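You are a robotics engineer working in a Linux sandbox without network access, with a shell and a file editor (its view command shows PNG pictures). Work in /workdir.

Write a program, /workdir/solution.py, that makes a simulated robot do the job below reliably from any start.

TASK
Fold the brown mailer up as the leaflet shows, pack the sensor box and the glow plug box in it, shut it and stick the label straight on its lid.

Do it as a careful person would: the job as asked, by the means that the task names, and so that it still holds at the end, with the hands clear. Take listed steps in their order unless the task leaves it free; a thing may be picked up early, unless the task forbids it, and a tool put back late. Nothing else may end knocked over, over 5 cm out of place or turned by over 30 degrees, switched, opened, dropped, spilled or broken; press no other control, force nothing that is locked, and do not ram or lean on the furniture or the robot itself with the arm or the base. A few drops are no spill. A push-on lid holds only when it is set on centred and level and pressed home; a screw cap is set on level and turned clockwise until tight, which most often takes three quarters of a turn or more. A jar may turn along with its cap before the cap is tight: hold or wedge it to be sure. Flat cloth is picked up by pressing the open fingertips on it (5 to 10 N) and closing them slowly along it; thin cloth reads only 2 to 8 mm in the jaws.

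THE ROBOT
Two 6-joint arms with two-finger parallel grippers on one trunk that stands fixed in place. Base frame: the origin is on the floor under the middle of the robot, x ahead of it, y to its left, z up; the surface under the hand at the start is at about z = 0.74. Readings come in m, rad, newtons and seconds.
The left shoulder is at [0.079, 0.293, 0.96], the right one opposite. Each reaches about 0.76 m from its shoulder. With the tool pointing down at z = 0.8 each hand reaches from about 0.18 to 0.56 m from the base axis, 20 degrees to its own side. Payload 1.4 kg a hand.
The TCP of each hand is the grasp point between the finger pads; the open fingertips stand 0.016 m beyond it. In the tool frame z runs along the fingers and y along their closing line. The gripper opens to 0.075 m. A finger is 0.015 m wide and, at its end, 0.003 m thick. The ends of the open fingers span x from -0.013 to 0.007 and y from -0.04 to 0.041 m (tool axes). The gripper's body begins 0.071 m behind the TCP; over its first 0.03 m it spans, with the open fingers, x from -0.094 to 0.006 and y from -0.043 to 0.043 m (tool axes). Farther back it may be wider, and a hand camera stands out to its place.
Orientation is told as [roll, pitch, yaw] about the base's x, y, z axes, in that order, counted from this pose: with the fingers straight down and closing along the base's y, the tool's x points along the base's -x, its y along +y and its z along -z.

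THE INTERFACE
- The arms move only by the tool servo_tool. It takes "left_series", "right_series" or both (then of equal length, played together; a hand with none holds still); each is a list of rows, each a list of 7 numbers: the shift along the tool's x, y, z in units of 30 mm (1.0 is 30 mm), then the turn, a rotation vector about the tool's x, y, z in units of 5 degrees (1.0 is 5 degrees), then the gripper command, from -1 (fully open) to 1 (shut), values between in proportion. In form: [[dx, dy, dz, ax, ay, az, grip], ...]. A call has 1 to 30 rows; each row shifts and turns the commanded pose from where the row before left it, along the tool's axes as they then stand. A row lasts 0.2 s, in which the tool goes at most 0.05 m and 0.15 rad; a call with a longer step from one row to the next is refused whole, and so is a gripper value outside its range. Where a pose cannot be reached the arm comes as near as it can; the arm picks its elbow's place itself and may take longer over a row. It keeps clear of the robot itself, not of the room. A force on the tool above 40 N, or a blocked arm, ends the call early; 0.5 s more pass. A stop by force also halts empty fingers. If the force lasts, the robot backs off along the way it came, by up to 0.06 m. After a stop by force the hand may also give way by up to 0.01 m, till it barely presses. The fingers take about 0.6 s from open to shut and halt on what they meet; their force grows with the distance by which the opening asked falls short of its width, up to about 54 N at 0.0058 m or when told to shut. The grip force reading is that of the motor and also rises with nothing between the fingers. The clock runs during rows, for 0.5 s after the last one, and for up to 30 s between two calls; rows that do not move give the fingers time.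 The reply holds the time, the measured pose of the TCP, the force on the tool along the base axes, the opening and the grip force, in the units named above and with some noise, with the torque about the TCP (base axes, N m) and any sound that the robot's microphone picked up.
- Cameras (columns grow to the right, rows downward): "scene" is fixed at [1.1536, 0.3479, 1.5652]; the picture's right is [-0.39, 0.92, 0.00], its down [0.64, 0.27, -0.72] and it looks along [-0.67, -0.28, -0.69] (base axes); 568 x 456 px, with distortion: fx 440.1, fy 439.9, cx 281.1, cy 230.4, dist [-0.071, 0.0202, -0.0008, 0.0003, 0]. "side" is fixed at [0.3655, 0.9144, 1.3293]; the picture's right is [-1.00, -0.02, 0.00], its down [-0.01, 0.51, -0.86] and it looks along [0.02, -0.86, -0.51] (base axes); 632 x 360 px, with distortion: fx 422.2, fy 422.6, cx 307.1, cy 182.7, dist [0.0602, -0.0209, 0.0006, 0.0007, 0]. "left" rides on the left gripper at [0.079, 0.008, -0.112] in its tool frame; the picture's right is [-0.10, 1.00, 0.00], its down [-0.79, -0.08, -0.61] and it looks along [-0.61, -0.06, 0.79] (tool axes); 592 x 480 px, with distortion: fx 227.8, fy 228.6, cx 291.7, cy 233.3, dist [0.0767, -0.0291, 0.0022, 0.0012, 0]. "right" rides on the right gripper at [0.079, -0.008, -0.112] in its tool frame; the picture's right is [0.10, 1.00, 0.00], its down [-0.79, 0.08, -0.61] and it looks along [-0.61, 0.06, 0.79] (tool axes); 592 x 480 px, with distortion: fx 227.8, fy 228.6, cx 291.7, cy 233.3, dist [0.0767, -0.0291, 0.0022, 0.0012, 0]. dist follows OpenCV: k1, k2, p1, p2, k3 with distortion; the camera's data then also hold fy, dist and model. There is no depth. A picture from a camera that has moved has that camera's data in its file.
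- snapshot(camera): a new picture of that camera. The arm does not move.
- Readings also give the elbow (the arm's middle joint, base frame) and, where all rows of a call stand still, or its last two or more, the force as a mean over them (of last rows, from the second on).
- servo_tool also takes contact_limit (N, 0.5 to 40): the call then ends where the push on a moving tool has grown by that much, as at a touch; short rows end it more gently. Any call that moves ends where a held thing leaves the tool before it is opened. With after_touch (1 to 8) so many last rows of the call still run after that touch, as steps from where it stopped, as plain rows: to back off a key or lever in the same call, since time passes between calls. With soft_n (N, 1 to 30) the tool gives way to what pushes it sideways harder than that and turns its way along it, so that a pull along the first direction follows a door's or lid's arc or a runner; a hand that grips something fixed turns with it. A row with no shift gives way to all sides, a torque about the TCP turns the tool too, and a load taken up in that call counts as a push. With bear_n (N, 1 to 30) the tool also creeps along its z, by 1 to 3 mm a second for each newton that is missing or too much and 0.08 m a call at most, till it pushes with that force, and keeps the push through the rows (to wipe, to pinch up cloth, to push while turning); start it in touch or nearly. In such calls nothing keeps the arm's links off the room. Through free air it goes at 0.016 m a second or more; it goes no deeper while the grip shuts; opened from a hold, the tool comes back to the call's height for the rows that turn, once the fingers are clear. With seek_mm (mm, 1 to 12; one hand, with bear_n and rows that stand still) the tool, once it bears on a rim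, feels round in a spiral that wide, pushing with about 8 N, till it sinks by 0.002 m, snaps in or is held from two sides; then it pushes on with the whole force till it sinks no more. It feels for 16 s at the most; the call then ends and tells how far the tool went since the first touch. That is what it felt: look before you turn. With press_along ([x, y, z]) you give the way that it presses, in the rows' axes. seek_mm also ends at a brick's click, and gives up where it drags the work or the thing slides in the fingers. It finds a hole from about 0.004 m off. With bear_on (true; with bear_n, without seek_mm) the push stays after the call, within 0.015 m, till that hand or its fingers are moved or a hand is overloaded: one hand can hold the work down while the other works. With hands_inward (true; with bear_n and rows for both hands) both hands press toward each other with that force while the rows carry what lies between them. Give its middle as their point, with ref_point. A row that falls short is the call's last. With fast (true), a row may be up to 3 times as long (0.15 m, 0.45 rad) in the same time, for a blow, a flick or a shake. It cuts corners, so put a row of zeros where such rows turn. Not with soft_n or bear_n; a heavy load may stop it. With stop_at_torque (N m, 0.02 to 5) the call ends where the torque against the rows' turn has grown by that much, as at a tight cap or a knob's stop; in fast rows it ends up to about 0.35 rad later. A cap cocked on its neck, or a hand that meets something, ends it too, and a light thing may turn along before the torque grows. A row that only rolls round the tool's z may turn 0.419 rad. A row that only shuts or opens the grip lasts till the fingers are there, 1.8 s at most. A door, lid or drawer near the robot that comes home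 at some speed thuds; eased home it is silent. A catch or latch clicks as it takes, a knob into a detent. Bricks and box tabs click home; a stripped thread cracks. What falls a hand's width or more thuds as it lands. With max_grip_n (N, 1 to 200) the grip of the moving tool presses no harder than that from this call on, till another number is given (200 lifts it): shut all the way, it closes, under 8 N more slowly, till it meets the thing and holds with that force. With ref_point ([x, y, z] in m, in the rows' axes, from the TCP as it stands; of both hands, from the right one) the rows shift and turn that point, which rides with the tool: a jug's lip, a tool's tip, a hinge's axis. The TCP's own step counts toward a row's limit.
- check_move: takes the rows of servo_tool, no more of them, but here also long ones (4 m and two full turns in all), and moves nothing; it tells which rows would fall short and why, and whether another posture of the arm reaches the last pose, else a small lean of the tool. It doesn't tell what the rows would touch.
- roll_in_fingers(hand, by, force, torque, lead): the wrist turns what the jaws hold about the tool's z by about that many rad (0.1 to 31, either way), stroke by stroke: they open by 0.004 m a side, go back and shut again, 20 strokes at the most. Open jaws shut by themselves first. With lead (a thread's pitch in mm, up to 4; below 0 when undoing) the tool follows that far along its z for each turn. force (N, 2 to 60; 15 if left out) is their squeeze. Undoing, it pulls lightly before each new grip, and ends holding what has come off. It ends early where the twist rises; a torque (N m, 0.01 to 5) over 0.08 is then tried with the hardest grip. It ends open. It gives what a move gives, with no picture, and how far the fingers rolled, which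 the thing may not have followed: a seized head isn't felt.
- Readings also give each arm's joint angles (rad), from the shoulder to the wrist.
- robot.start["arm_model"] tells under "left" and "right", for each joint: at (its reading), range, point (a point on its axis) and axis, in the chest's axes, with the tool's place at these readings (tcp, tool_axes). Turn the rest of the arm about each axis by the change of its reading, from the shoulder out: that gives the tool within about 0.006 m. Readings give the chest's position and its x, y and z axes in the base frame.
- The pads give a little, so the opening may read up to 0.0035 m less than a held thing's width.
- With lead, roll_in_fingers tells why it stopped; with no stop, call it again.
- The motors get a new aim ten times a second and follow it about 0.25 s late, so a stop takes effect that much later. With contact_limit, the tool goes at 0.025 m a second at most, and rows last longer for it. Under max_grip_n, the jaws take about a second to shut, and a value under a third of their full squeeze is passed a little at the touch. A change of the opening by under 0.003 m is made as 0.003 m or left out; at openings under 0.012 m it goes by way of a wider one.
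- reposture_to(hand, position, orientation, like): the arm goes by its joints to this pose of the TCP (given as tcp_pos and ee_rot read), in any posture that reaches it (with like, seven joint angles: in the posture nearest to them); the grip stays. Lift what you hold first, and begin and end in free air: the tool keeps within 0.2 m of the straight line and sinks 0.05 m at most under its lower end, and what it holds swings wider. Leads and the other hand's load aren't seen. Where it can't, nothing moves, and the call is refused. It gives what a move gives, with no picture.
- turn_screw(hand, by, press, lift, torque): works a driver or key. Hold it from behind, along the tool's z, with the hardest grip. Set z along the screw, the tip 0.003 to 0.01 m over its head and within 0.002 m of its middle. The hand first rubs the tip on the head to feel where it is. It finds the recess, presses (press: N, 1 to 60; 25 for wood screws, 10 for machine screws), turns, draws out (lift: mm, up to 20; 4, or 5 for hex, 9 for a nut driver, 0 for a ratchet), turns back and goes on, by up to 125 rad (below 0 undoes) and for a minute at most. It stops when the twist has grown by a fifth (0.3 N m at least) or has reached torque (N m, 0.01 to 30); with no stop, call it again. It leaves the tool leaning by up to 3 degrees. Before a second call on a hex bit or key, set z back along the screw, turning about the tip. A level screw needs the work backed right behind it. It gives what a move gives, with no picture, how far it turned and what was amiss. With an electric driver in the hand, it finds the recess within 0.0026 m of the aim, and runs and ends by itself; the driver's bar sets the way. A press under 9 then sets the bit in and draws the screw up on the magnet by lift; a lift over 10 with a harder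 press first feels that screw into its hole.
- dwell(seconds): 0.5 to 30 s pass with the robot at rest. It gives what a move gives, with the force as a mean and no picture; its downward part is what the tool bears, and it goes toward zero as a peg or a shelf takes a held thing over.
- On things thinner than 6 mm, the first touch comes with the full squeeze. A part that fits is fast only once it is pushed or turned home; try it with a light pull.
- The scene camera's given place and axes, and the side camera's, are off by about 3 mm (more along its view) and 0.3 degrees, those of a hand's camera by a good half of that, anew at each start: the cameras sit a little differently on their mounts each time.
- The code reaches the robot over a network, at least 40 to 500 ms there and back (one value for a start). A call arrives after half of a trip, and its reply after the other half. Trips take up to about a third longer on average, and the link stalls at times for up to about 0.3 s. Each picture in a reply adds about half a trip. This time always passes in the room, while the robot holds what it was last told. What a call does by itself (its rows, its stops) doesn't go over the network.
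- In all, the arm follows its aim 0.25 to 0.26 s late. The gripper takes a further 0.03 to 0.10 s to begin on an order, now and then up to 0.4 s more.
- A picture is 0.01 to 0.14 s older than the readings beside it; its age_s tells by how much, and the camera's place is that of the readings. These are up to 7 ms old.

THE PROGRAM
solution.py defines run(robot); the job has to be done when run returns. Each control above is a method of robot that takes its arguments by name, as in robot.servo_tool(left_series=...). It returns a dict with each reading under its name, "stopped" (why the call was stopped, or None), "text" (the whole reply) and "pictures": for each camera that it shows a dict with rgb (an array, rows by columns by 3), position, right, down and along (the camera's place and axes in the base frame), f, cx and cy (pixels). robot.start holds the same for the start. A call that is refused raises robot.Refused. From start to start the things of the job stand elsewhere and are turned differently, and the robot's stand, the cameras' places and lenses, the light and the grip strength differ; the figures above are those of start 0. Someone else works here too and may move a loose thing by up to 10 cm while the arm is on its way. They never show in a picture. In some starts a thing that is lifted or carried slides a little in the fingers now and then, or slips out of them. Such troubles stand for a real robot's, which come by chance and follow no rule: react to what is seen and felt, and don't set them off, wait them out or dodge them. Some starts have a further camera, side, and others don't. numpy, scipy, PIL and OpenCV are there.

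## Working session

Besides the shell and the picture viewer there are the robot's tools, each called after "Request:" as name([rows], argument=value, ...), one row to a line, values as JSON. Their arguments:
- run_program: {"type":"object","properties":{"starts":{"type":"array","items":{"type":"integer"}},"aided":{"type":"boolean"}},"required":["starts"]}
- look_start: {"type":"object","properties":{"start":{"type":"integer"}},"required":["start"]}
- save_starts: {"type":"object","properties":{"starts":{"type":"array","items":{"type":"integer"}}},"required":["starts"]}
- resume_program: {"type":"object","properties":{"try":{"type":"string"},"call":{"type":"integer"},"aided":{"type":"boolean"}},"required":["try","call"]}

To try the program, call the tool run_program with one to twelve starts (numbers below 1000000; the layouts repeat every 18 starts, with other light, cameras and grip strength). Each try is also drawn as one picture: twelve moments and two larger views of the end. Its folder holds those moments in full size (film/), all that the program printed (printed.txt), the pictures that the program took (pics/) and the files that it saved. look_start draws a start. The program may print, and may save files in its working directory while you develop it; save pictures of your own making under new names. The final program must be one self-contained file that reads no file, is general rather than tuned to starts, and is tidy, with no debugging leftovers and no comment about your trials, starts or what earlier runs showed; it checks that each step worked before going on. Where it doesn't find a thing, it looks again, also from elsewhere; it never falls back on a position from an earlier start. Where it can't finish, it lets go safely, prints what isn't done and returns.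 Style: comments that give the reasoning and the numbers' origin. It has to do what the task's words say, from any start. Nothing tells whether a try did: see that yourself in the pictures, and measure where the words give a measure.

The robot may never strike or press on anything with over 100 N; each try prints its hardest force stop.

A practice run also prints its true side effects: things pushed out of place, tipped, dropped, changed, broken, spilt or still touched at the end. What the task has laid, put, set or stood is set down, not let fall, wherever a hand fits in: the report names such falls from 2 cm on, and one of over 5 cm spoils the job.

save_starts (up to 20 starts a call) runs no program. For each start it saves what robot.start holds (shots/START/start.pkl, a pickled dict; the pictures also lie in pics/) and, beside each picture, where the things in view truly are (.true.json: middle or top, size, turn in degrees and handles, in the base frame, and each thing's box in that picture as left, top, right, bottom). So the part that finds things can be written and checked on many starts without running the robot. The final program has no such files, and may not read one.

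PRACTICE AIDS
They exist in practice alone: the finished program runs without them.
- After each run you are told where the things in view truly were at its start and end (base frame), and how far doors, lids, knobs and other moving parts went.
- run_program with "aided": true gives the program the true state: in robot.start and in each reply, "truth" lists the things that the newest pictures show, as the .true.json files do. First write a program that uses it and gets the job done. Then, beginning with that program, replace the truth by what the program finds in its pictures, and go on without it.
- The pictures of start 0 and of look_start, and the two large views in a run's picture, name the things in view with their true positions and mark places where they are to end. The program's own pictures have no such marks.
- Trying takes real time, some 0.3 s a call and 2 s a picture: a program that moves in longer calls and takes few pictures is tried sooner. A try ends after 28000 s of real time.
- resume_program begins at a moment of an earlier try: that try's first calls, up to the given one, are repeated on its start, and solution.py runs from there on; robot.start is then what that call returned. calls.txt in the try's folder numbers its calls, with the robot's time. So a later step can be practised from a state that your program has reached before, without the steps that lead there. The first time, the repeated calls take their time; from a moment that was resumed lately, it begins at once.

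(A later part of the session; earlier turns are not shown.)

View /workdir/tmp/a.png

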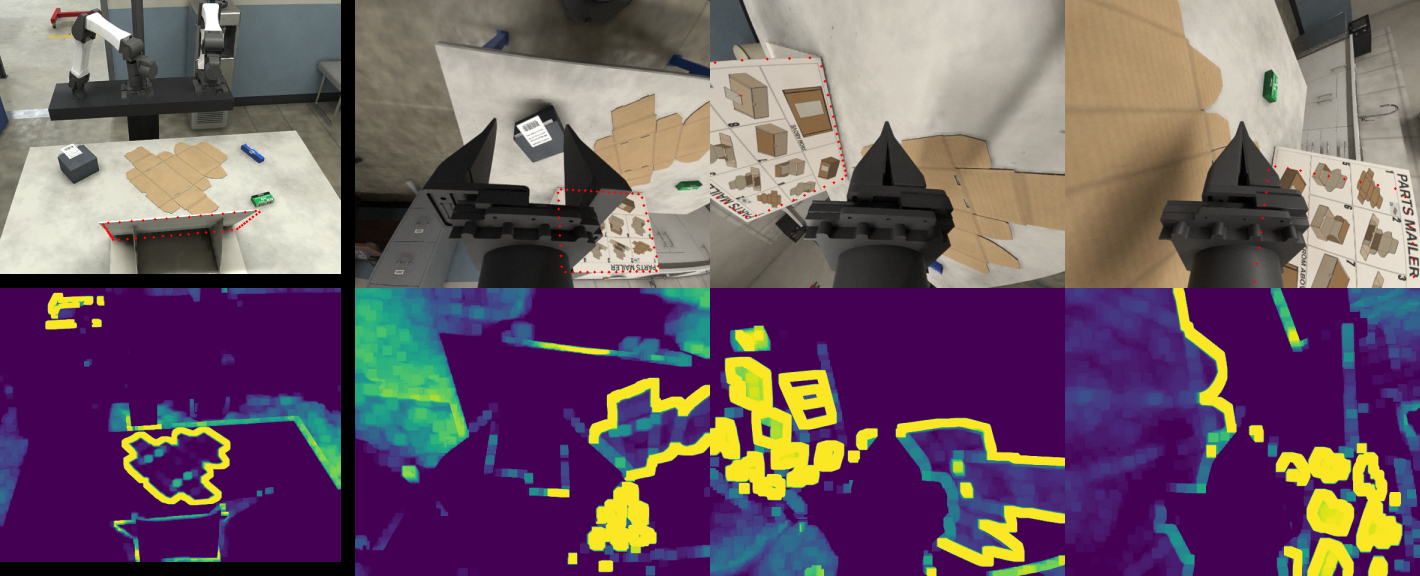

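```bash
cd /workdir && ls && wc -l src/*.py && cat src/47_things.py
```

```text
bak
dev
old
pics
runs
shots
solution.py
src
start0
tmp
    94 src/10_base.py
   101 src/20_kin.py
    61 src/25_shape.py
   139 src/30_mailer.py
   180 src/40_vision.py
   226 src/45_track.py
   119 src/47_things.py
   262 src/50_rig.py
   184 src/60_aims.py
   284 src/70_watch.py
   386 src/75_handle.py
   394 src/80_job.py
    15 src/90_run.py
  2445 total


# ------------------------------------------------------------------ finding the other things
# Each rating runs from -1 to 1 over a picture whose light and warmth count from the table's.

def dark(view):
    return np.minimum((-view.light - 0.55) / 0.2, -view.card).clip(-1, 1)


def paper(view):
    return np.minimum((view.light + 0.6) / 0.2, -view.card).clip(-1, 1)


def printed(view):
    """The leaflet's drawings: pale brown patches close to white."""
    size = np.ones((15, 15), np.uint8) if view.camera in HANDS else np.ones((9, 9), np.uint8)
    return np.minimum(cv2.dilate(view.warmth, size) / 0.05 - 2, cv2.dilate(paper(view), size)).clip(-1, 1)


def carton(view, colour):
    """A box's colour; its black stripe says nothing against it, and white print or glare little."""
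    return np.maximum(colour.clip(-0.4, 1), 0.5 * dark(view) - 0.5)


def blue(view):
    return carton(view, np.minimum(-view.warmth, -view.green - view.warmth * 2 / 3) / 0.15 - 1.7)


def green(view):
    return carton(view, np.minimum(view.green - view.warmth / 3, view.green + view.warmth * 2 / 3) / 0.08 - 1.3)


class Shape:
    """A block as the cameras know it: points that show its colour, and points along its edges."""

    def __init__(self, size, rating, least=0.62, lean=0, step=0.006):
        self.size, self.rating, self.least, self.step = size, rating, least, step
        self.seat = pose(R=turn(Y * rad(lean))) @ pose(size[2] / 2 * Z)
        self.radius = np.linalg.norm(size[:2]) / 2
        self.body = grid_of(*[np.linspace(-0.4, 0.4, 5) * s if s > 0.025 else [0.3 * s] for s in size])
        edges = []
        for along, a, b in (np.roll(np.eye(3), i, 0) for i in range(3)):
            count = int(14 * (size @ along) / size.max())
            for t, i, j in grid_of((np.arange(count) + 0.5) / max(count, 1) - 0.5, [-1, 1], [-1, 1]):
                edges.append([size * (t * along + (i * a + j * b) / 2), along, i * a, j * b])
        self.points, self.along, *self.faces = np.swapaxes(edges, 0, 1)

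    def block(self, frame):
        return block(frame, self.size * [-0.5, -0.5, 0], self.size * [0.5, 0.5, 1])

    def _colour(self, view, rating, frames):
        """The mean rating of the body's points, and the share of them that is in sight."""
        P = apply(frames, self.body)
        uv = view.project(P)
        seen = view.shows(P, uv)
        return np.array([(seen * view.pick(rating, uv)).mean(1), seen.mean(1)])

    def _beside(self, view, rating, frames):
        """How much of the same colour there is 2 cm from the block's foot, on the sides in sight."""
        out = np.repeat([X, -X, Y, -Y], 3, 0)
        foot = self.size * (out / 2 + np.cross(Z, out) * np.tile([[-0.4], [0], [0.4]], (4, 1))) + 0.02 * out
        P = apply(frames, foot)
        uv, facing = view.project(P), ((apply(inverse(frames), [view.eye]) - foot) * out).sum(-1) > 0
        return (facing * view.shows(P, uv) * view.pick(rating, uv).clip(0)).sum(1) / np.maximum(1, facing.sum(1))

    def _edges(self, view, frames, tolerance):
        P, to_eye = apply(frames, self.points), apply(inverse(frames), [view.eye]) - self.points
        uv, n = view.across(P, self.along @ np.swapaxes(frames[:, :3, :3], 1, 2))
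        facing = np.any([(to_eye * face).sum(-1) > 0 for face in self.faces], 0)
        seen = (facing & view.shows(P, uv)) / facing.sum(1, keepdims=True)
        strength = view.edge_strength(uv, n, tolerance * view.focal[0] / np.linalg.norm(to_eye, axis=-1))
        return np.array([(seen * np.interp(strength, [0.005, 0.05, 0.4], [-0.3, 0.6, 1.3])).sum(1), seen.sum(1)])

    def find(self, views, places, ground=np.eye(4)):
        """The block's frame if the pictures show it near one of these places; ground moves the table's plane."""
        ratings, around = [self.rating(view) for view in views], grid_of(*[[0, -1, 1, -2, 2, -3, 3]] * 3) / [1, 1, self.radius]

        def rate(places, tolerance, weights):
            frames = ground @ frame_at(places) @ self.seat
            return (np.tensordot(weights, [self._colour(*pair, frames) for pair in zip(views, ratings)], 1),
                    np.tensordot(weights, [self._edges(view, frames, tolerance) for view in views], 1))

        frames = ground @ frame_at(places) @ self.seat
        standing_out = sum(self._colour(*pair, frames)[0] - 1.3 * self._beside(*pair, frames) for pair in zip(views, ratings))
        likely = np.argsort(-standing_out)[:800]
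        places, scores = places[likely], 0.5 * standing_out[likely] + rate(places[likely], 1.3 * self.step, np.ones(len(views)))[1][0]
        best = (-np.inf, None)
        for _ in range(3):
            place = places[np.argmax(scores)]
            scores[np.linalg.norm((places - place) * [1, 1, self.radius], axis=1) < 4 * self.step] = -np.inf
            # The cameras disagree by some mm, so the one that sees the thing largest has the say.
            weights = np.array([view.focal[0] / gap(view.pose, ground @ frame_at(place))[0] / 400 for view in views]) ** 2
            for step in self.step / np.array([1, 3, 10]):
                near = place + step * around
                body, edges = rate(near, 0.6 * step, weights)
                i = np.argmax(0.5 * body[0] + edges[0])
                place = near[i]
            body, edges = (part[..., 0].T for part in rate(place[None], 0.4 * self.step, np.eye(len(views))))
            match, seen = 0.5 * body[0] + edges[0], edges[1]
            self.note = [*getattr(self, "note", []), np.r_[body[0].max(), match.sum() / (seen.sum() + 1e-9), (match / (seen + 1e-9))[seen > 0.8].min(initial=9), seen.sum(), place]]
            # To one far camera, a table's leg may look like a small box; and none with a free view may show the place empty.
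            witnesses = {view.camera for view, share in zip(views, seen) if share > 0.45}
            if (len(witnesses) + len(witnesses & set(HANDS)) > (self.radius < 0.1) and body[0].max() > 0.1
                    and match.sum() > self.least * seen.sum() and np.all(match[seen > 0.8] > 0.08)):
                best = max(best, (match.sum(), ground @ frame_at(place)), key=lambda found: found[0])
            if scores.max() <= 0:
                break
        return best[1]


SHAPES = {"glow plug box": Shape(BOXES["glow plug box"], blue), "sensor box": Shape(BOXES["sensor box"], green),
          "feeder": Shape(mm(120, 118, 75), dark, 0.5), "label": Shape(mm(56, 80, 0), paper, 0.9),
          "easel": Shape(mm(0, 420, 297), printed, lean=27, step=0.012)}
LABEL_ON_FEEDER = pose(mm(0, -43, 75))
# Where each is looked for: the part of the table within the arms' reach, and behind it for the leaflet.
HAUNTS = {name: grid_of(np.arange(0.22, 0.78, 0.016), np.arange(-0.2, 0.68, 0.016), rad(np.arange(0, 180, 20))) for name in BOXES}
HAUNTS["feeder"] = grid_of(np.arange(0.24, 0.7, 0.02), np.arange(-0.64, -0.05, 0.02), rad(np.arange(0, 90, 15)))
HAUNTS["easel"] = grid_of(np.arange(0.55, 0.9, 0.02), np.arange(-0.4, 0.41, 0.025), rad(np.arange(-30, 31, 6)))
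HAUNTS["mailer"] = grid_of(np.arange(0.2, 0.65, 0.04), np.arange(-0.26, 0.36, 0.04), rad(np.arange(-180, 180, 20)))
```

```bash
cd /workdir && cat src/70_watch.py && cat tmp/c10.py tmp/c4.py tmp/f.sh
```

```text
# ------------------------------------------------------------------ looking about

NEARBY = grid_of(*[np.arange(-0.12, 0.13, 0.03)] * 2, rad(np.arange(-45, 46, 15)))    # someone may move a thing by 10 cm
INSIDE = grid_of(np.arange(-0.045, 0.05, 0.015), np.arange(-0.036, 0.04, 0.012), rad(np.arange(-90, 90, 15)))
# Poses of the left hand over the blank's middle that turn each joint well: place, camera's heading, lean, its heading.
CALIBRATION = [(mm(0, 40, 150), 180, 0, 0), (mm(20, 40, 110), 130, 35, 130), (mm(0, 70, 120), 80, 20, 160),
               (mm(40, 80, 110), 160, 45, 75), (mm(-30, 40, 110), 220, 35, 120), (mm(0, 120, 100), 170, 25, -110)]


class Watcher(Rig):
    """Knows where everything is, and moves the hands between those things."""

    def __init__(self, robot):
        super().__init__(robot)
        self.things = {}        # blocks of what stands on the table beside the mailer
        self.packed = {}        # boxes in the mailer: x, y, yaw in its frame
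        self.clamped = None     # (hand, wall) while a hand holds the mailer by a wall
        self.tints = {}         # how bright and warm the table looks to each camera

    def trace(self, *a, **k):
        pass

    def view(self, camera, picture=None):
        """Takes a picture and works out what the robot and the other things hide in it."""
        picture = picture or self.robot.snapshot(camera=camera)["pictures"][camera]
        arm = self.arms.get(camera)
        view = View(camera, picture, self.joints(camera), arm.bend(), np.linalg.norm(arm.push[:3])) if arm else View(camera, picture)
        self.tracker.place(view)
        balls = []
        for hand in HANDS:
            q = self.joints(hand) - self.arms[hand].bend()
            centres, radii = self.balls(hand, q, self.width(hand))
            points = self.chains[hand].links(q)[1]
            balls += [(centres, radii + (0.002 if hand == camera else 0.007)), (np.linspace(points[0], points[2], 10), np.full(10, 0.055))]
        view.hide_robot(*(np.concatenate(part) for part in zip(*balls)))
        view.hide(self.things.values())
        if camera not in self.tints:
            table = grid_of(np.arange(0.3, 0.6, 0.01), np.arange(-0.45, 0.45, 0.01), [TABLE])
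            uv = view.project(table)
            light, warmth = (view.pick(image, uv[view.shows(table, uv)]) for image in (view.light, view.warmth))
            lit = np.percentile(light, 70)
            self.tints[camera] = lit, np.median(warmth[light >= lit])
        view.balance(*self.tints[camera])
        return view

    def angle(self, crease):
        return self.tracker.angle(crease)

    def placed(self, aims):
        return [aim.within(self.tracker.frame) for aim in aims]

    def obstacles(self):
        return panel_blocks(self.tracker["mailer"]) + list(self.things.values())

    def comfort(self, hand, poses, width, obstacles, room=0.025, push=None, frames=None):
        """1 or more where a hand can well take a pose, and push there; 0 or less where it cannot.

        With the mailer's frame for each pose, the forearm also has to clear the lid."""
        chain = self.chains[hand]
        q = chain.angles(poses)
        balls = arm_balls(chain, np.nan_to_num(q), width or 0)
        q = q - self.tracker[hand][:6]
        # At 35 degrees the elbow has 5 mm of reach left, at 60 degrees 30 mm.
        scores = [chain.margin(q) / 0.35, (np.nan_to_num(deg(q[:, 2])) - 35) / 25,
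                  clearance(balls, [BEAM]) / 0.03, clearance(balls, obstacles) / room]
        if frames is not None and self.angle("back") > 45:
            lid = panel_blocks(self.tracker["mailer"], ("lid", "tuck", "left wing", "right wing"))
            lid = [(back @ self.tracker.frame @ inverse(frames), low, high) for back, low, high in lid]
            scores.append(0.5 + clearance((balls[0][:, balls[1] == LINK_RADIUS], LINK_RADIUS), lid) / 0.016)
        if push is not None:
            q = q + (push[:, None] @ chain.jacobian(q))[:, 0] * (1 / STIFFNESS + FLEX)
            scores.append(clearance(arm_balls(chain, np.nan_to_num(q), width or 0), [BEAM]) / 0.025)
        return np.min(scores, 0)

    def reach(self, hand, aim):
        """Travels to an aim in the base frame; an idle other hand makes way if it has to."""
        obstacles = self.obstacles() + [TABLE_TOP]
        try:
            return self.travel(hand, aim, obstacles)
        except Blocked:
            if self.arms[OTHER[hand]].push.any():
                raise
            self.park(OTHER[hand])
            return self.travel(hand, aim, obstacles)

    def park(self, hand):
        rest = tool([0.30, -0.33 * SIDE[hand], 0.95], -X)
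        if gap(self.goal(hand), rest)[0] > 0.02:
            self.travel(hand, Aim(rest), self.obstacles() + [TABLE_TOP])

    def park_both(self):
        """Where the left hand finds no way at first, it will once the right one is gone."""
        for hand in ("left", "right", "left"):
            with suppress(Failed):
                self.park(hand)

    def withdraw(self):
        """Takes both hands off the work, from wherever a step has ended."""
        self.clamped = None
        for hand in sorted(HANDS, key=lambda hand: np.linalg.norm(self.arms[hand].push)):
            arm = self.arms[hand]
            if clearance(self.balls(hand), self.obstacles() + [TABLE_TOP]) > 0.015 and not arm.push.any():
                continue
            with suppress(Failed):
                self.play({hand: [np.r_[self.joints(hand) - arm.bend(), np.zeros(6), arm.width]] * 4})
                arm.load = NO_LOAD
                self.grip(hand, min(FULL_OPENING, self.width(hand) + 0.012), max_grip_n=200)
            for way in (-0.06 * self.goal(hand)[:3, 2], 0.06 * Z):
                with suppress(Failed):
                    self.move(hand, [Aim(self.goal(hand)).moved(way)], 0.08)
                    break

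    def peer(self, hand, target, bearings, rises, distance):
        """Brings a hand's camera to that distance from a point, from the roomiest of these directions (degrees)."""
        chain, poses = self.chains[hand], []
        seat = pose(mm(79, -8 * SIDE[hand], -128), turn(rad([-3.5 * SIDE[hand], -37.7, 0])))
        for bearing in rad(bearings):
            for rise in rad(rises):
                out = np.cos(rise) * heading(bearing) + np.sin(rise) * Z
                camera = tool(target + distance * out, heading(bearing), 90 - deg(rise))
                poses += [camera @ pose(R=turn(Z * roll)) @ inverse(seat) for roll in rad(np.arange(0, 360, 20))]
        q = np.nan_to_num(chain.angles(np.array(poses)))
        score = np.minimum(self.comfort(hand, np.array(poses), 0, self.obstacles() + [TABLE_TOP], 0.04),
                           apart(arm_balls(chain, q, 0), self.balls(OTHER[hand])) / 0.06)
        best = np.argmax(np.minimum(score, 1) - 0.03 * np.abs(q - self.arms[hand].q).sum(1))
        if score[best] < 0.5:
            return False
        try:
            return self.reach(hand, Aim(poses[best], 0))
        except Blocked:
            return False

    # -------------------------------------------------------------- the mailer

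    def views(self, *cameras):
        return [self.view(camera) for camera in (*self.fixed_cameras, *(cameras or HANDS))]

    def glance(self, hand):
        """A picture from where a hand has just come to; the other cameras help if the mailer is not as expected."""
        self.tracker.loosen(0.0015, 1)
        if self.tracker.follow([self.view(hand)], enough=0.7) <= 0.7:
            self.tracker.loosen(0.005, 2.5)
            if self.tracker.follow(self.views(), self.tracker["mailer"][:3] + NEARBY) <= POOR_FIT:
                raise Moved("the mailer is not where it was")

    def look(self):
        """Brings the mailer's model up to date, looking again from elsewhere while any of it is in doubt.

        Returns the last pictures."""
        self.tracker.loosen(0.004, 2.5)
        for tries in range(5):
            views = self.views()
            fit = self.tracker.follow(views, self.tracker["mailer"][:3] + NEARBY if tries < 2 else HAUNTS["mailer"])
            panel = next((crease for crease in CREASES if self.tracker.doubt(crease) > SURE), "floor")
            self.trace(f"look {fit:.2f} {panel}")
            if fit > (0.68 if tries < 2 else POOR_FIT) and (panel == "floor" or tries >= 2):
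                return views
            if fit <= POOR_FIT:
                self.withdraw()
                self.tracker.loosen(0.01, 7)
                if tries == 0:
                    self.park_both()
                    continue
            frames = self.tracker.frames
            target = apply(frames[NAMES.index(panel)], OUTLINES[panel].mean(0))
            free = sorted((hand for hand in HANDS if not self.arms[hand].push.any()), key=lambda hand: (hand in panel) == tries % 2)
            rises = (35, 50) if tries % 2 else (60, 78)
            bearings = [b for b in range(0, 360, 30) if panel_hits(
                frames, target + 0.3 * heading(rad(b)) + 0.3 * np.tan(rad(rises[0])) * Z, target[None]).min() > -0.005]
            any(self.peer(hand, target, bearings or [180], rises, 0.24 if fit > POOR_FIT else 0.4) for hand in free)
        raise Failed("the mailer cannot be made out")

    def calibrate(self, hand):
        """Pictures of the flat blank from six postures show the arm's errors to about 1 mm."""
        chain, flip = self.chains[hand], np.array([1, -SIDE[hand], 1])
        for offset, camera, lean, toward in CALIBRATION:
            # Where a pose over the blank is too tight, one nearer to the arm's own ground does as well.
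            middles = np.linspace(self.tracker.frame[:3, 3], flip * [0.37, 0.12, TABLE + 0.02], 8)
            poses = np.array([tool(m + flip * offset, flip * heading(rad(camera)), lean, flip * heading(rad(toward))) for m in middles])
            with suppress(Failed):
                self.reach(hand, Aim(poses[np.argmax(self.comfort(hand, poses, 0, self.obstacles(), 0.04).clip(max=0.7))], 0))
                fit = self.tracker.follow([self.view(hand)])
                self.trace(f"cal {fit:.2f}")
        self.park(hand)

    # -------------------------------------------------------------- the other things

    def spot(self, name, views, places):
        """The frame of a thing on the table, if the pictures show it."""
        others = panel_blocks(self.tracker["mailer"]) + [thing for key, thing in self.things.items() if key != name]
        for view in views:
            view.hide(others)
        return SHAPES[name].find(views, places)

    def spot_on_mailer(self, name, views, height, screens):
        """The x, y, yaw in the mailer's frame of a thing at that height over its floor, if the pictures show it."""
        for view in views:
            view.hide(panel_blocks(self.tracker["mailer"], screens) + [self.things["easel"]])
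        frame = SHAPES[name].find(views, INSIDE, shifted(self.tracker.frame, (height - TABLE) * Z))
        place = None if frame is None else place_of(inverse(self.tracker.frame) @ frame)
        return place if place is not None and np.all(np.abs(place[:2]) < mm(65, 45)) else None

    def seek(self, name, hand, notice, views=None):
        """Takes pictures until notice finds a thing in them: from here, from above where it should be, and all round."""
        if notice(views or self.views(hand)):
            return
        low, high = HAUNTS[name].min(0), HAUNTS[name].max(0)
        targets = [(inverse(self.things[name][0])[:3, 3], (50, 70))] if name in self.things else []
        if name in BOXES and self.angle("left outer") > 60:
            targets += [(self.tracker.frame[:3, 3], (78, 88))]
        targets += [(np.r_[(low + (high - low) * [x, y, 0])[:2], TABLE], (40, 55, 70)) for x in (0.3, 0.65) for y in (0.5, 0.8, 0.2)]
        for target, rises in targets:
            if self.peer(hand, target, range(90, 271, 30), rises, 0.3) and notice(self.views(hand)):
                return
        raise Failed(f"the {name} is nowhere to be seen")

    def notice_box(self, name, views):
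        place = self.spot_on_mailer(name, views, CARD, CREASES) if self.angle("left outer") > 60 else None
        if place is not None:
            self.packed[name] = place
            self.things.pop(name, None)
            return True
        frame = self.spot(name, views, HAUNTS[name])
        if frame is not None:
            self.things[name] = SHAPES[name].block(frame)
        return frame is not None

    def notice_label(self, views):
        """Finds the feeder, and on one of its four sides the label."""
        feeder = self.spot("feeder", views, HAUNTS["feeder"])
        frames = [inverse(self.things["feeder"][0])] if "feeder" in self.things else []
        if feeder is not None:
            frames += [feeder @ pose(R=turn(Z * a)) @ LABEL_ON_FEEDER for a in rad([0, 90, 180, 270])]
        label = SHAPES["label"].find(views, np.array([place_of(frame) for frame in frames]), pose(0.075 * Z)) if frames else None
        if label is not None:
            self.things["feeder"] = block(label, mm(-62, -42, -75), mm(62, 105, 12))
        return label is not None

    def notice_easel(self, views):
        frame = self.spot("easel", views, HAUNTS["easel"])
        if frame is not None:
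            self.things["easel"] = block(frame @ SHAPES["easel"].seat, mm(0, -210, -150), mm(10, 210, 150))
        return frame is not None

    def find_box(self, name, views=None):
        self.seek(name, "left", partial(self.notice_box, name), views)

    def find_label(self, views=None):
        self.seek("feeder", "right", self.notice_label, views)

    def review(self):
        """Looks at what a step has left: the mailer, a box that was let go, and boxes that have been moved."""
        views = self.look()
        for name in BOXES:
            if name in self.things:
                last = inverse(self.things[name][0])
                frame = self.spot(name, views, HAUNTS[name][np.linalg.norm(HAUNTS[name][:, :2] - last[:2, 3], axis=1) < 0.13])
                if frame is not None and gap(frame, last)[0] > 0.02:
                    self.things[name] = SHAPES[name].block(frame)
            elif name not in self.packed:
                self.find_box(name, views)

    def survey(self):
        """Finds everything on the table, in the first pictures and with the hands drawn aside, and calibrates the arms."""
        self.tracker.locked = set(CREASES)
        views = [self.view(camera, picture) for camera, picture in self.robot.start["pictures"].items()]
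        self.park_both()
        views += self.views()
        if self.tracker.follow([view for view in views if view.camera not in HANDS], HAUNTS["mailer"]) <= POOR_FIT:
            self.look()
        views = [view for view in views if view.camera not in HANDS or self.tracker.follow([view]) > POOR_FIT]
        self.seek("easel", "right", self.notice_easel, views)
        self.notice_label(views)
        self.park_both()
        for hand in HANDS:
            self.calibrate(hand)
        for view in views:
            self.tracker.place(view)
        self.find_label(views)
        for name in BOXES:
            self.find_box(name, views)
        self.tracker.locked = set()
import sys,time; sys.path.insert(0,'/workdir/dev')
from lib import *
D=load(sys.argv[1]); g=Job(Tape(D)); tr=g.tracker; n='easel'
V=[g.view(c,p) for c,p in D['start']['pictures'].items()]; S=SHAPES[n]; ims=[]
for k,G in enumerate(groups(D)[:3]):
    cams=wind(g,G); nxt=next((x for x in D['log'] if x['n']>G['n'])); tr.x=nxt['x'].copy()
    V=(V if k==0 else [])+[g.view(c) for c in cams]; [tr.place(v) for v in V]; S.note=[]; F=g.spot(n,V,HAUNTS[n]); print([v.camera for v in V],*S.note)
    F=frame_at(S.note[0][-3:])
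    print(np.array([np.r_[S._colour(v,S.rating(v),F[None]@S.seat)[:,0],S._edges(v,F[None]@S.seat,0.005)[:,0]] for v in V]).T)
    for v in ([V[0],V[-1]] if k==0 else V[-1:]):
        im=v.rgb[:,:,::-1].copy()
        for uv in v.project(apply(F@S.seat,S.points)): cv2.circle(im,tuple(uv.astype(int)),2,(0,0,255),-1)
        ims.append((im,cv2.applyColorMap(((S.rating(v)+1)*127).astype('u1'),cv2.COLORMAP_VIRIDIS)))
grid([cv2.resize(i[k],None,fx=.6,fy=.6,interpolation=cv2.INTER_AREA) for k in (0,1) for i in ims],4); print(g.tints)
import sys,time; sys.path.insert(0,'/workdir/dev')
from lib import *
np.set_printoptions(precision=1)
EAS={}
for st in map(int,sys.argv[2:]):
    r=Shot(st); g=Job(r); tr=g.tracker; t0=time.time(); t=r.T['label']; r.T['label feeder']=dict(yaw=t['yaw'],centre=t['centre']+0.043*heading(rad(t['yaw']+90))); P=r.start['pictures']; cams=[c for c in P if c!='side' or sys.argv[1]=='side']; V=[g.view(c,P[c]) for c in cams]
    f=tr.follow([v for v in V if v.camera not in HANDS],HAUNTS['mailer']); fs=[tr.follow([v]) for v in V if v.camera in HANDS]
    def err(F,t,per=np.pi): return '-' if F is None else '%.0f,%.0f,%.0f'%(*((F[:2,3]-t['centre'][:2])*1000),deg(wrap(place_of(F)[2]-rad(t['yaw']),per)))
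    out=f'{st} '+err(tr.frame,r.T['brown mailer'],2*np.pi); V=[g.view(c,P[c]) for c in cams]; ims=[]
    for n,tn in(('glow plug box',)*2,('sensor box',)*2,('feeder','label feeder'),('easel',0)):
        S=SHAPES[n]; S.note=[]; F=S.find(V,HAUNTS[n]); b=max(S.note,key=lambda a:(a[0]/2+a[1])*a[2])
        out+=f' | {n[0]} '+(err(F,r.T[tn],np.pi/(1+(n=='feeder'))) if tn in r.T else '-' if F is None else '%.0f,%.0f,%.0f'%tuple(place_of(F)*[1e3,1e3,57.3]))+''.join(' (%.2f %.2f %.2f)'%tuple(b[:3]) for b in [max(S.note,key=lambda b:b[1]*b[3])])
    v=V[cams.index('scene')]; v=max(V,key=lambda v:0 if F is None else S._colour(v,printed(v),F[None]@S.seat)[0,0]); im=v.rgb[:,:,::-1].copy()
    if F is not None:
        for uv in v.project(apply(F@S.seat,S.points)): cv2.circle(im,tuple(uv.astype(int)),3,(0,0,255),-1)
    cv2.imwrite(f'/workdir/tmp/e{st}.png',cv2.resize(im,(236,190),interpolation=cv2.INTER_AREA))
    print(out,'%.0fs'%(time.time()-t0))
# condensed log
cd /workdir/runs; for r in "$@"; do echo "#### $r"; grep -v -E "\] (stroked|peak|ear|rocked|pinched|wing|bent|tuck|pinch|shut|taken|rolled|righted|label taken|label laid) " $r/full.txt | sed -E 's/ \(the readings are.*//; s/stopped in row [0-9]+ //; s/the force on the tool passed its limit at/force/; s/ t=[0-9]+//; s/ room 1.30//; s/ +/ /g; s/ the / /g' | cut -c1-150 | awk '/^ ==/{printf "\n%s",$0; next}{printf " %s",$0}'; echo; done
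```

```bash
cd /workdir && cat src/80_job.py src/90_run.py
```

```text
# ------------------------------------------------------------------ the job

LATCHED = {"outer": 90, "top": 82, "inner": 97, "front ear": 90, "back ear": 90}    # a finished side wall's creases
TUCKED = ("tuck", "left wing", "right wing")                                        # hidden once the lid is shut


class Step:
    """A part of the job: its words, how it is done and checked, the hardest poses that it asks
    of the hands (in the mailer's frame), and the hand and wall that hold the mailer meanwhile.
    A step that only eases later ones may be passed over when it will not succeed."""

    def __init__(self, what, act, done, clamp=None, eases=False, **aims):
        self.what, self.act, self.done, self.clamp, self.eases = what, act, done, clamp, eases
        self.tries = 5
        self.needs = [(hand, aim) for hand in aims for aim in aims[hand]]
        if clamp:
            self.needs += [(clamp[0], backed(clamp_aim(*clamp), 0.055)), (clamp[0], clamp_aim(*clamp).pushing(-HOLD_N * Z))]


class Job(Handler):
    def __init__(self, robot):
        super().__init__(robot)
        self.latched = set()    # the finished side walls
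        self.label = None       # x, y, yaw of the label on the lid, in the mailer's frame

    # -------------------------------------------------------------- front and back wall

    def stroke(self, hand, flap):
        """Lifts a flat flap's edge off the table."""
        self.pin(hand, stroke_aim(hand, flap, -2), 18, 0.04 * Z)
        # The jaws shut no farther than the flap is long, or the hind finger would slide onto it.
        length = EDGES[flap][2]
        self.grip(hand, (length - 0.5) / 1000, max_grip_n=200)
        self.grip(hand, (length - 4) / 1000, max_grip_n=13)
        # The first degrees go slowly, so that the unloaded fingertip slides up to the edge before it rises.
        self.move(hand, self.placed([stroke_aim(hand, flap, a, length - 4, 19) for a in (-1.5, -1, -0.5, 0.5, 4, 10, 20, 30, 40)]), 0.1)
        self.trace("stroked", 90)
        self.move(hand, self.placed([stroke_aim(hand, flap, 40, 75, 10)]), max_grip_n=200)
        self.move(hand, self.placed([stroke_aim(hand, flap, a).moved(z * Z) for a, z in ((40, 0.008), (20, 0.04))]), 0.1)
        self.tracker.expect(f"{hand} {flap}" if flap == "inner" else flap, 12)

    def expect_wall(self, wall, angle):
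        """The ears are dragged back a little as they leave the table."""
        self.tracker.expect(wall, angle)
        for side in SIDE:
            self.tracker.expect(f"{side} {wall} ear", -9, 4)

    def raise_back(self):
        self.pin("right", BACK_PIN, 16)
        self.go("left", back_aim(*BACK_START).moved(0.05 * Z))
        self.arrive("left", back_aim(*BACK_START))
        self.drive("left", self.placed([back_aim(*p) for p in BACK]), tries=2, limit=10)
        self.robot.dwell(seconds=28)
        self.trace("peak", 120)
        out = [back_aim(a, 0, 50, 108, -70, lean, 70) for a, lean in ((140, 32), (115, 38), (95, 46), (78, 50))]
        self.ease("left", out + [backed(out[-1], 0.04)])
        self.let_go("right", mm(0, -40, 40))
        self.expect_wall("back", 82)
        self.tracker.expect("lid", -2, 4)

    def raise_front(self):
        self.park("right")
        self.pin("left", FRONT_PIN, way=mm(0, -35, 30))
        first = front_aim(0, 80).moved(0.005 * Z)
        self.go("right", first.moved(0.05 * Z))
        self.arrive("right", first)
        way = [(min(self.angle("front") - 6, 20), 60), (25, 56), (45, 52), (70, 50), (90, 50), (115, 50), (140, 48), (156, 46)]
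        self.drive("right", self.placed([front_aim(*p) for p in way]), tries=2, limit=10)
        self.robot.dwell(seconds=28)
        self.trace("peak", 80)
        self.ease("right", [front_aim(a, 46) for a in (140, 115, 95, 78)] + [backed(front_aim(78, 46), 0.03)])
        self.let_go("left", mm(0, -25, 30), mm(0, -50, 85))
        self.expect_wall("front", 87)

    # -------------------------------------------------------------- side walls

    def fold_ear(self, side, wall):
        lean, now = self.angle(wall), self.angle(f"{side} {wall} ear")
        first = ear_aim(side, wall, now, lean, 18, 26)
        self.go(side, backed(first, 0.04))
        self.arrive(side, first)
        # Beyond 90 degrees the push bends the wall outward, so the finger slides down the ear meanwhile.
        way = [ear_aim(side, wall, a, min(90, lean + 6 * (a > 0)), 4, np.interp(a, [70, 130], [26, 12]))
               for a in (now, 10, 50, 75, 100, 125, 146) if a >= now]
        self.drive(side, self.placed(way), limit=8, tries=2)
        self.trace("ear", 100)
        self.robot.dwell(seconds=8)
        out = [ear_aim(side, wall, a, lean, 4, 14) for a in (120, 95, 68)]
        self.ease(side, out + [backed(out[-1], 0.04)])
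        self.tracker.expect(f"{side} {wall} ear", 86)

    def right_back_wall(self, side):
        """Pulls the back wall upright by its ear."""
        lean = self.angle("back")
        grasp = at(side, on_panel("right back ear", (122, 96, 1.4), ear=90, back=lean), -90, 30, -90, 30)
        self.pinch(side, grasp, 0.045, 0.025)
        self.drive(side, self.placed([Aim(about(mm(0, WALL_Y, 1.4), X * rad(96 - lean)) @ grasp.at)]), limit=5, tries=1)
        self.trace("righted", 0)
        here = Aim(self.goal(side), 0.03)
        self.move(side, [here, backed(here, 0.045)])
        self.tracker.expect("back", 86, 4)

    def roll_wall(self, side):
        sprung, stood = self.angle(f"{side} outer") > 30, self.angle(f"{side} outer") > 85
        if not sprung and not self.latched and self.angle("back") < 84:
            self.right_back_wall(side)
        first, *way = [roll_aim(side, *p) for p in (ROLL_AGAIN if sprung else ROLL_UP) + ROLL_DOWN]
        self.go(side, first.moved(0.04 * Z))
        self.arrive(side, first)
        self.clicks = 0
        self.drive(side, self.placed(way), tries=0)
        self.trace("rolled", 0)
        clicked = self.seat_tabs(side)
        self.move(side, self.placed([side_grasp(side, 26, 32)]))
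        self.release(side, 0.032, 0.075)
        self.check_wall(side, clicked, stood)

    def check_wall(self, side, clicked, stood):
        """A wall whose tabs are out springs open. It is latched if it stands after both were
        heard to click, or if it stood already and still does after being pressed once more."""
        parts = ("outer", "top", "inner")
        for part in parts:
            self.tracker.expect(f"{side} {part}", LATCHED[part], 12 if part == "outer" and not clicked else 4)
        self.look()
        outer, top, inner = (self.angle(f"{side} {part}") for part in parts)
        if outer > 80 and clicked or outer > 85 and top + inner > 165 and stood:
            self.latched.add(side)
            for part, angle in LATCHED.items():
                self.tracker.lock(f"{side} {part}", angle)
        elif outer < 30:    # the finger has passed over the flap
            self.tracker.expect(f"{side} top", 0, 2)
            self.tracker.expect(f"{side} inner", 6)

    def seat_tabs(self, side):
        """Pinches the wall, which slides its tabs along the floor to their slots, and works downward
        until both click. Rocking lets the outer pad slip, so that the inner one can draw them in."""
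        for width in (0.0085, 0.0095, 0.009, 0.008, 0.01):
            self.move(side, self.placed([side_grasp(side, 36, 22)]), 0.06)
            self.grip(side, width)
            self.trace(f"pinched {self.reading[side + '_finger_force']}", 0)
            for z, lean in ((34, 44), (32, 22), (28, 40)):
                if self.clicks < 2:
                    self.move(side, self.placed([side_grasp(side, z, lean=lean).pushing(-16 * Z)]), 0.06)
                    self.trace(f"rocked {self.reading[side + '_finger_force']}", 0)
            if self.clicks >= 2:
                return True
        return False

    # -------------------------------------------------------------- packing

    def pack(self, name):
        down = berth_aim(name, self.take(name))
        # The box stays low over the table until it is beside the mailer, in case it slips.
        with suppress(Blocked):
            self.bear(self.placed([down.moved(mm(-170, 0, 16))])[0])
        self.bear(self.placed([down.moved(0.085 * Z)])[0])
        self.confirm("left")
        self.arrive("left", backed(down, 0.068))
        self.put_down(self.placed([down])[0], 0.008, 0.085)

    def push_forward(self):
        """Spreads the jaws between the first box and the back wall, which leaves 10 mm for the tuck.

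        A plain push would slide the light mailer along."""
        self.go("left", backed(spread_aim(0), 0.085))
        self.arrive("left", spread_aim(0))
        self.move("left", self.placed([spread_aim(t) for t in np.linspace(0.2, 1, 7)]), 0.05)
        self.drive("left", [], limit=3, tolerance=0.0015, tries=2)
        end = Aim(spread_aim(1).at, 0.03)
        self.move("left", self.placed([end, backed(end, 0.085)]), 0.1)
        del self.packed["glow plug box"]

    # -------------------------------------------------------------- the lid

    def bend_tuck(self):
        def turning(lid, tuck, rest):
            return Aim(tuck_grasp("right", lid, tuck).at, torque=0.23 * rad(tuck - rest) * X)

        self.pinch("right", tuck_grasp("right", self.angle("lid"), self.angle("tuck"), 36), 0.075, 0.055)
        self.move("right", self.placed([turning(-14, 50, 24), turning(-22, 80, 40), turning(-28, 108, 55)]), 0.08)
        self.trace("bent", 90, 10)
        self.move("right", self.placed([turning(-20, 80, 55), turning(-14, 55, 55)]), 0.08)
        self.release("right", 0.04, 0.075)
        self.tracker.expect("lid", -4, 4)
        self.tracker.expect("tuck", 50)

    def fold_wing(self, side):
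        lid, now = self.angle("lid"), rad(self.angle(f"{side} wing"))
        first = wing_aim(side, lid, WING_X + 46 * np.cos(now), 46 * np.sin(now) - 20, 56)
        self.go(side, backed(first, 0.035))
        self.arrive(side, first)
        self.drive(side, self.placed([wing_aim(side, lid, *p) for p in WING]), limit=8, tries=2)
        self.move(side, self.placed([wing_aim(side, lid, 46, 20, 21.5)]), 0.05)
        self.trace("wing", 60)
        self.robot.dwell(seconds=8)
        self.move(side, self.placed([wing_aim(side, lid, *p) for p in ((52, 40, 50), (80, 42, 56), (115, 36, 56))]), 0.1)
        self.tracker.expect(f"{side} wing", 96)

    def tuck_in(self):
        lid, tuck = self.angle("lid"), self.angle("tuck")
        first = tuck_aim(lid, tuck, off=16)
        self.go("right", first.moved(0.03 * Z))
        self.arrive("right", first)
        # Both creases give under the one finger. It stays put only while it pushes square on the tuck,
        # so the lid is given the angle that takes the drag out of the push.
        for tuck in np.linspace(tuck, 98, 9):
            self.drive("right", self.placed([tuck_aim(lid, tuck)]), limit=10, tries=1)
            along = self.tracker.frame[:3, :3] @ turn(X * rad(lid + tuck)) @ Z
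            lid = min(45, lid + np.clip(np.interp(tuck, [50, 85], [8, 0]) - 5 * self.arms["right"].push[:3] @ along, -6, 10))
        self.trace(f"tuck {lid:.0f}", 90, 3)
        way = self.placed([tuck_aim(max(a, lid + 2), *rest) for a, *rest in TUCK_IN])
        self.drive("right", way[:2], limit=10, tries=2)
        self.trace("tuck", 90, 3)
        self.drive("right", way[2:], limit=10, tries=2)
        self.trace("pinch", 90, 3)

    def shut(self):
        self.pin("left", rim_aim("left"), 20, mm(-25, 0, 35))
        if self.angle("lid") > 66 and self.angle("tuck") > 85:
            self.go("right", LID_DOWN[0].moved(0.03 * Z))
        else:
            self.tuck_in()
        self.move("right", self.placed(LID_DOWN), 0.05)
        self.trace("shut", 90, 3)
        self.robot.dwell(seconds=28)
        self.let_go("right", 0.05 * Z)
        self.let_go("left", mm(-25, 0, 35))
        self.tracker.expect("lid", 180 - self.angle("back"))
        for crease in TUCKED:
            self.tracker.expect(crease, 90, 4)
        self.look()
        if self.is_shut():
            for crease in TUCKED:
                self.tracker.lock(crease, 90)

    def is_shut(self):
        """The lid is level within 5 degrees, and the tuck does not stand out in front."""
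        return self.angle("back") + self.angle("lid") > 175 and self.angle("tuck") > 78

    # -------------------------------------------------------------- the label

    def label_way(self):
        """The swing and flip with which the right hand can best both take the label and lay it."""
        feeder = inverse(self.things["feeder"][0])

        def score(way):
            taking = feeder @ np.array([backed(label_aim(-28, 4, 35, *way), 0.035).at, label_aim(-16, 80, 35, *way).at])
            laying = [("right", label_aim(y, z, 45, *way).within(LABEL_SEAT)) for y, z in LAY + [(-58, 36)]]
            here = self.room(self.tracker["mailer"][None, :3], laying)[0]
            return min(1, self.comfort("right", taking, 0.03, panel_blocks(self.tracker["mailer"])).min()) + 0.4 * max(here, 0) - abs(way[0]) / 300

        return max(((swing, flip) for swing in (0, 15, -15, 30, -30) for flip in (1, -1)), key=score)

    def stick_label(self):
        if self.label is not None:
            raise Failed("it has stuck askew and cannot be taken off again")
        self.park("left")
        way = self.label_way()
        lay = [label_aim(y, z, 45, *way).within(LABEL_SEAT) for y, z in LAY]
        out = [label_aim(y, z, 45, *way, 14).within(LABEL_SEAT) for y, z in ((-19, 21), (-32, 26), (-58, 36))]
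        self.settle([("right", aim) for aim in lay + out] + [("left", LABEL_PINS[0])])
        grasp = label_aim(-28, 4, 35, *way, 30)
        feeder = inverse(self.things["feeder"][0])
        self.reach("right", backed(grasp, 0.035).within(feeder))
        self.find_label()
        if gap(feeder, inverse(self.things["feeder"][0]))[0] > 0.015:
            raise Moved("the label keeps moving")
        feeder = inverse(self.things["feeder"][0])
        for aim in (backed(grasp, 0.02), grasp):
            self.move("right", [aim.within(feeder)])
            self.trim("right")
        self.grip("right", 0)
        self.move("right", [label_aim(y, z, 35, *way).within(feeder) for y, z in ((-26, 14), (-20, 30), (-16, 50), (-16, 80))], 0.04)
        self.trace("label taken", 0)
        self.reach("right", self.placed(lay)[0])
        self.glance("right")
        self.arrive("right", lay[0])
        self.move("right", self.placed(lay[1:]), 0.04)
        self.pin("left", self.roomiest("left", LABEL_PINS), 8, mm(-15, 0, 35))
        self.move("right", self.placed(out), 0.03)
        self.let_go("left", mm(-15, 0, 35))
        self.trace("label laid", 0)
        self.park("left")
        self.go("right", label_press("right", 27).moved(0.03 * Z))
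        for y in (27, 0, -27):
            self.press("right", self.placed([label_press("right", y)])[0], 10)
            self.let_go("right")
        self.let_go("right", 0.05 * Z)
        self.check_label()

    def check_label(self):
        for _ in range(2):
            self.label = self.spot_on_mailer("label", self.look(), LABEL_SEAT[2, 3], ())
            if self.label is not None:
                return
            self.peer("right", apply(self.tracker.frame, LABEL_SEAT[:3, 3]), range(90, 271, 30), (60, 78), 0.22)

    def is_labelled(self):
        return self.label is not None and abs(wrap(self.label[2], np.pi)) < rad(8)

    # -------------------------------------------------------------- the order of work

    def stages(self):
        """The leaflet's steps, in groups within which a step may be undone by a later one."""
        def over(crease, angle, carrier=None):
            """A fold is past mending, and so counts as done, once the panel that follows it is well on its way."""
            return lambda: self.angle(crease) > angle or carrier is not None and self.angle(carrier) > 50

        def edge(hand, flap):
            crease, carrier = {"front": ("front", None), "tuck": ("tuck", "back"), "inner": (f"{hand} inner", f"{hand} outer")}[flap]
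            return Step(f"lifting the {crease} flap's edge", partial(self.stroke, hand, flap), over(crease, 9, carrier), eases=True,
                        **{hand: [stroke_aim(hand, flap, tilt, 75, 20) for tilt in (0, 20, 40)]})

        def side_wall(side, clamp):
            steps = [edge(side, "inner")]
            for wall in ("front", "back"):
                first = ear_aim(side, wall, -13, 85, 18, 26)
                aims = [backed(first, 0.04), first, ear_aim(side, wall, 146, 88), backed(ear_aim(side, wall, 68, 88), 0.04)]
                steps.append(Step(f"folding the {side} {wall} ear", partial(self.fold_ear, side, wall),
                                  over(f"{side} {wall} ear", 62, f"{side} outer"), clamp, **{side: aims}))
            aims = [roll_aim(side, *p) for p in (ROLL_UP + ROLL_DOWN)[::2]] + [backed(side_grasp(side, 18), 0.085)]
            return steps + [Step(f"rolling the {side} wall", partial(self.roll_wall, side), lambda: side in self.latched, clamp, **{side: aims})]

        def box(name):
            return Step(f"packing the {name}", partial(self.pack, name), lambda: name in self.packed,
                        left=[berth_aim(name), berth_aim(name).moved(0.085 * Z), berth_aim(name).moved(mm(-170, 0, 16))])

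        def wing(side):
            return Step(f"folding the {side} wing", partial(self.fold_wing, side), over(f"{side} wing", 82, "lid"), (OTHER[side], "front"),
                        **{side: [backed(wing_aim(side, -6, 128, -20, 56), 0.035), *(wing_aim(side, -6, *p) for p in WING[1::2])]})

        clearing = [Step(f"moving the {name} out of the way", partial(self.set_aside, name), partial(self.aside, name), eases=True)
                    for name in BOXES]
        folding = [
            [edge("left", "front")],
            [edge("left", "tuck"),
             Step("raising the back wall", self.raise_back, over("back", 70), right=[BACK_PIN.pushing(-HOLD_N * Z)],
                  left=[back_aim(*p) for p in [BACK_START] + BACK[1::2]])],
            [edge("left", "front"),
             Step("raising the front wall", self.raise_front, over("front", 72), left=[FRONT_PIN.pushing(-HOLD_N * Z)],
                  right=[front_aim(*p) for p in ((0, 80), (45, 52), (90, 50), (120, 48), (156, 46))])],
            [edge("right", "inner")],
            side_wall("left", ("right", "front")),
            side_wall("right", ("left", "side")),
        ]
        return [clearing + stage for stage in folding] + [
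            [box("glow plug box"),
             Step("making room for the second box", self.push_forward, lambda: self.packed["glow plug box"][1] < -0.019, eases=True,
                  left=[spread_aim(0), backed(spread_aim(1), 0.085)])],
            [box("sensor box")],
            [Step("bending the tuck", self.bend_tuck, over("tuck", 36, "lid"), ("left", "front"),
                  right=[backed(tuck_grasp("right", -14, 20, 36), 0.075), tuck_grasp("right", -28, 108)]),
             wing("right"), wing("left"),
             Step("shutting the lid", self.shut, self.is_shut, left=[rim_aim("left").pushing(-20 * Z)],
                  right=[tuck_aim(-3, 48, off=16).moved(0.03 * Z), *(tuck_aim(*p) for p in TUCK_IN), LID_DOWN[1]])],
            [Step("sticking the label on", self.stick_label, self.is_labelled)],
        ]

    def attempt(self, step, later):
        self.trace("== " + step.what)
        self.settle(step.needs, *later[:4])
        if step.clamp:
            self.clamp(*step.clamp)
        else:
            self.unclamp()
            for hand in set(HANDS) - {hand for hand, _ in step.needs} if step.needs else ():
                self.park(hand)
        step.act()

    @staticmethod
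    def pending(stages):
        """The steps from the first undone one on."""
        return list(dropwhile(lambda step: step.eases and step.tries <= 0 or step.done(), sum(stages, [])))

    def work(self, stages):
        """Does the first step that the pictures show undone until a stage is complete; takes finished stages off the list."""
        while stages:
            if not self.pending(stages[:1]):
                del stages[0]
                continue
            step, *later = self.pending(stages)
            if step.tries <= 0:
                raise Failed(f"{step.what} did not succeed")
            try:
                self.attempt(step, [other.needs for other in later if other.needs])
                step.tries -= 1
            except (Failed, self.robot.Refused) as trouble:
                print(f"{step.what}: {trouble}")
                step.tries -= 0.5 if isinstance(trouble, Moved) else 1
                self.withdraw()
                self.tracker.loosen(0.005, 7)
            self.review()


def run(robot):
    job = Job(robot)
    stages = job.stages()
    try:
        job.survey()
        job.work(stages)
    except (Failed, robot.Refused) as trouble:
        print(f"Stopping: {trouble}.")
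        print("Not done: " + "; ".join(step.what for step in job.pending(stages) if not step.eases) + ".")
    finally:
        with suppress(robot.Refused):
            job.withdraw()
            job.park_both()
```

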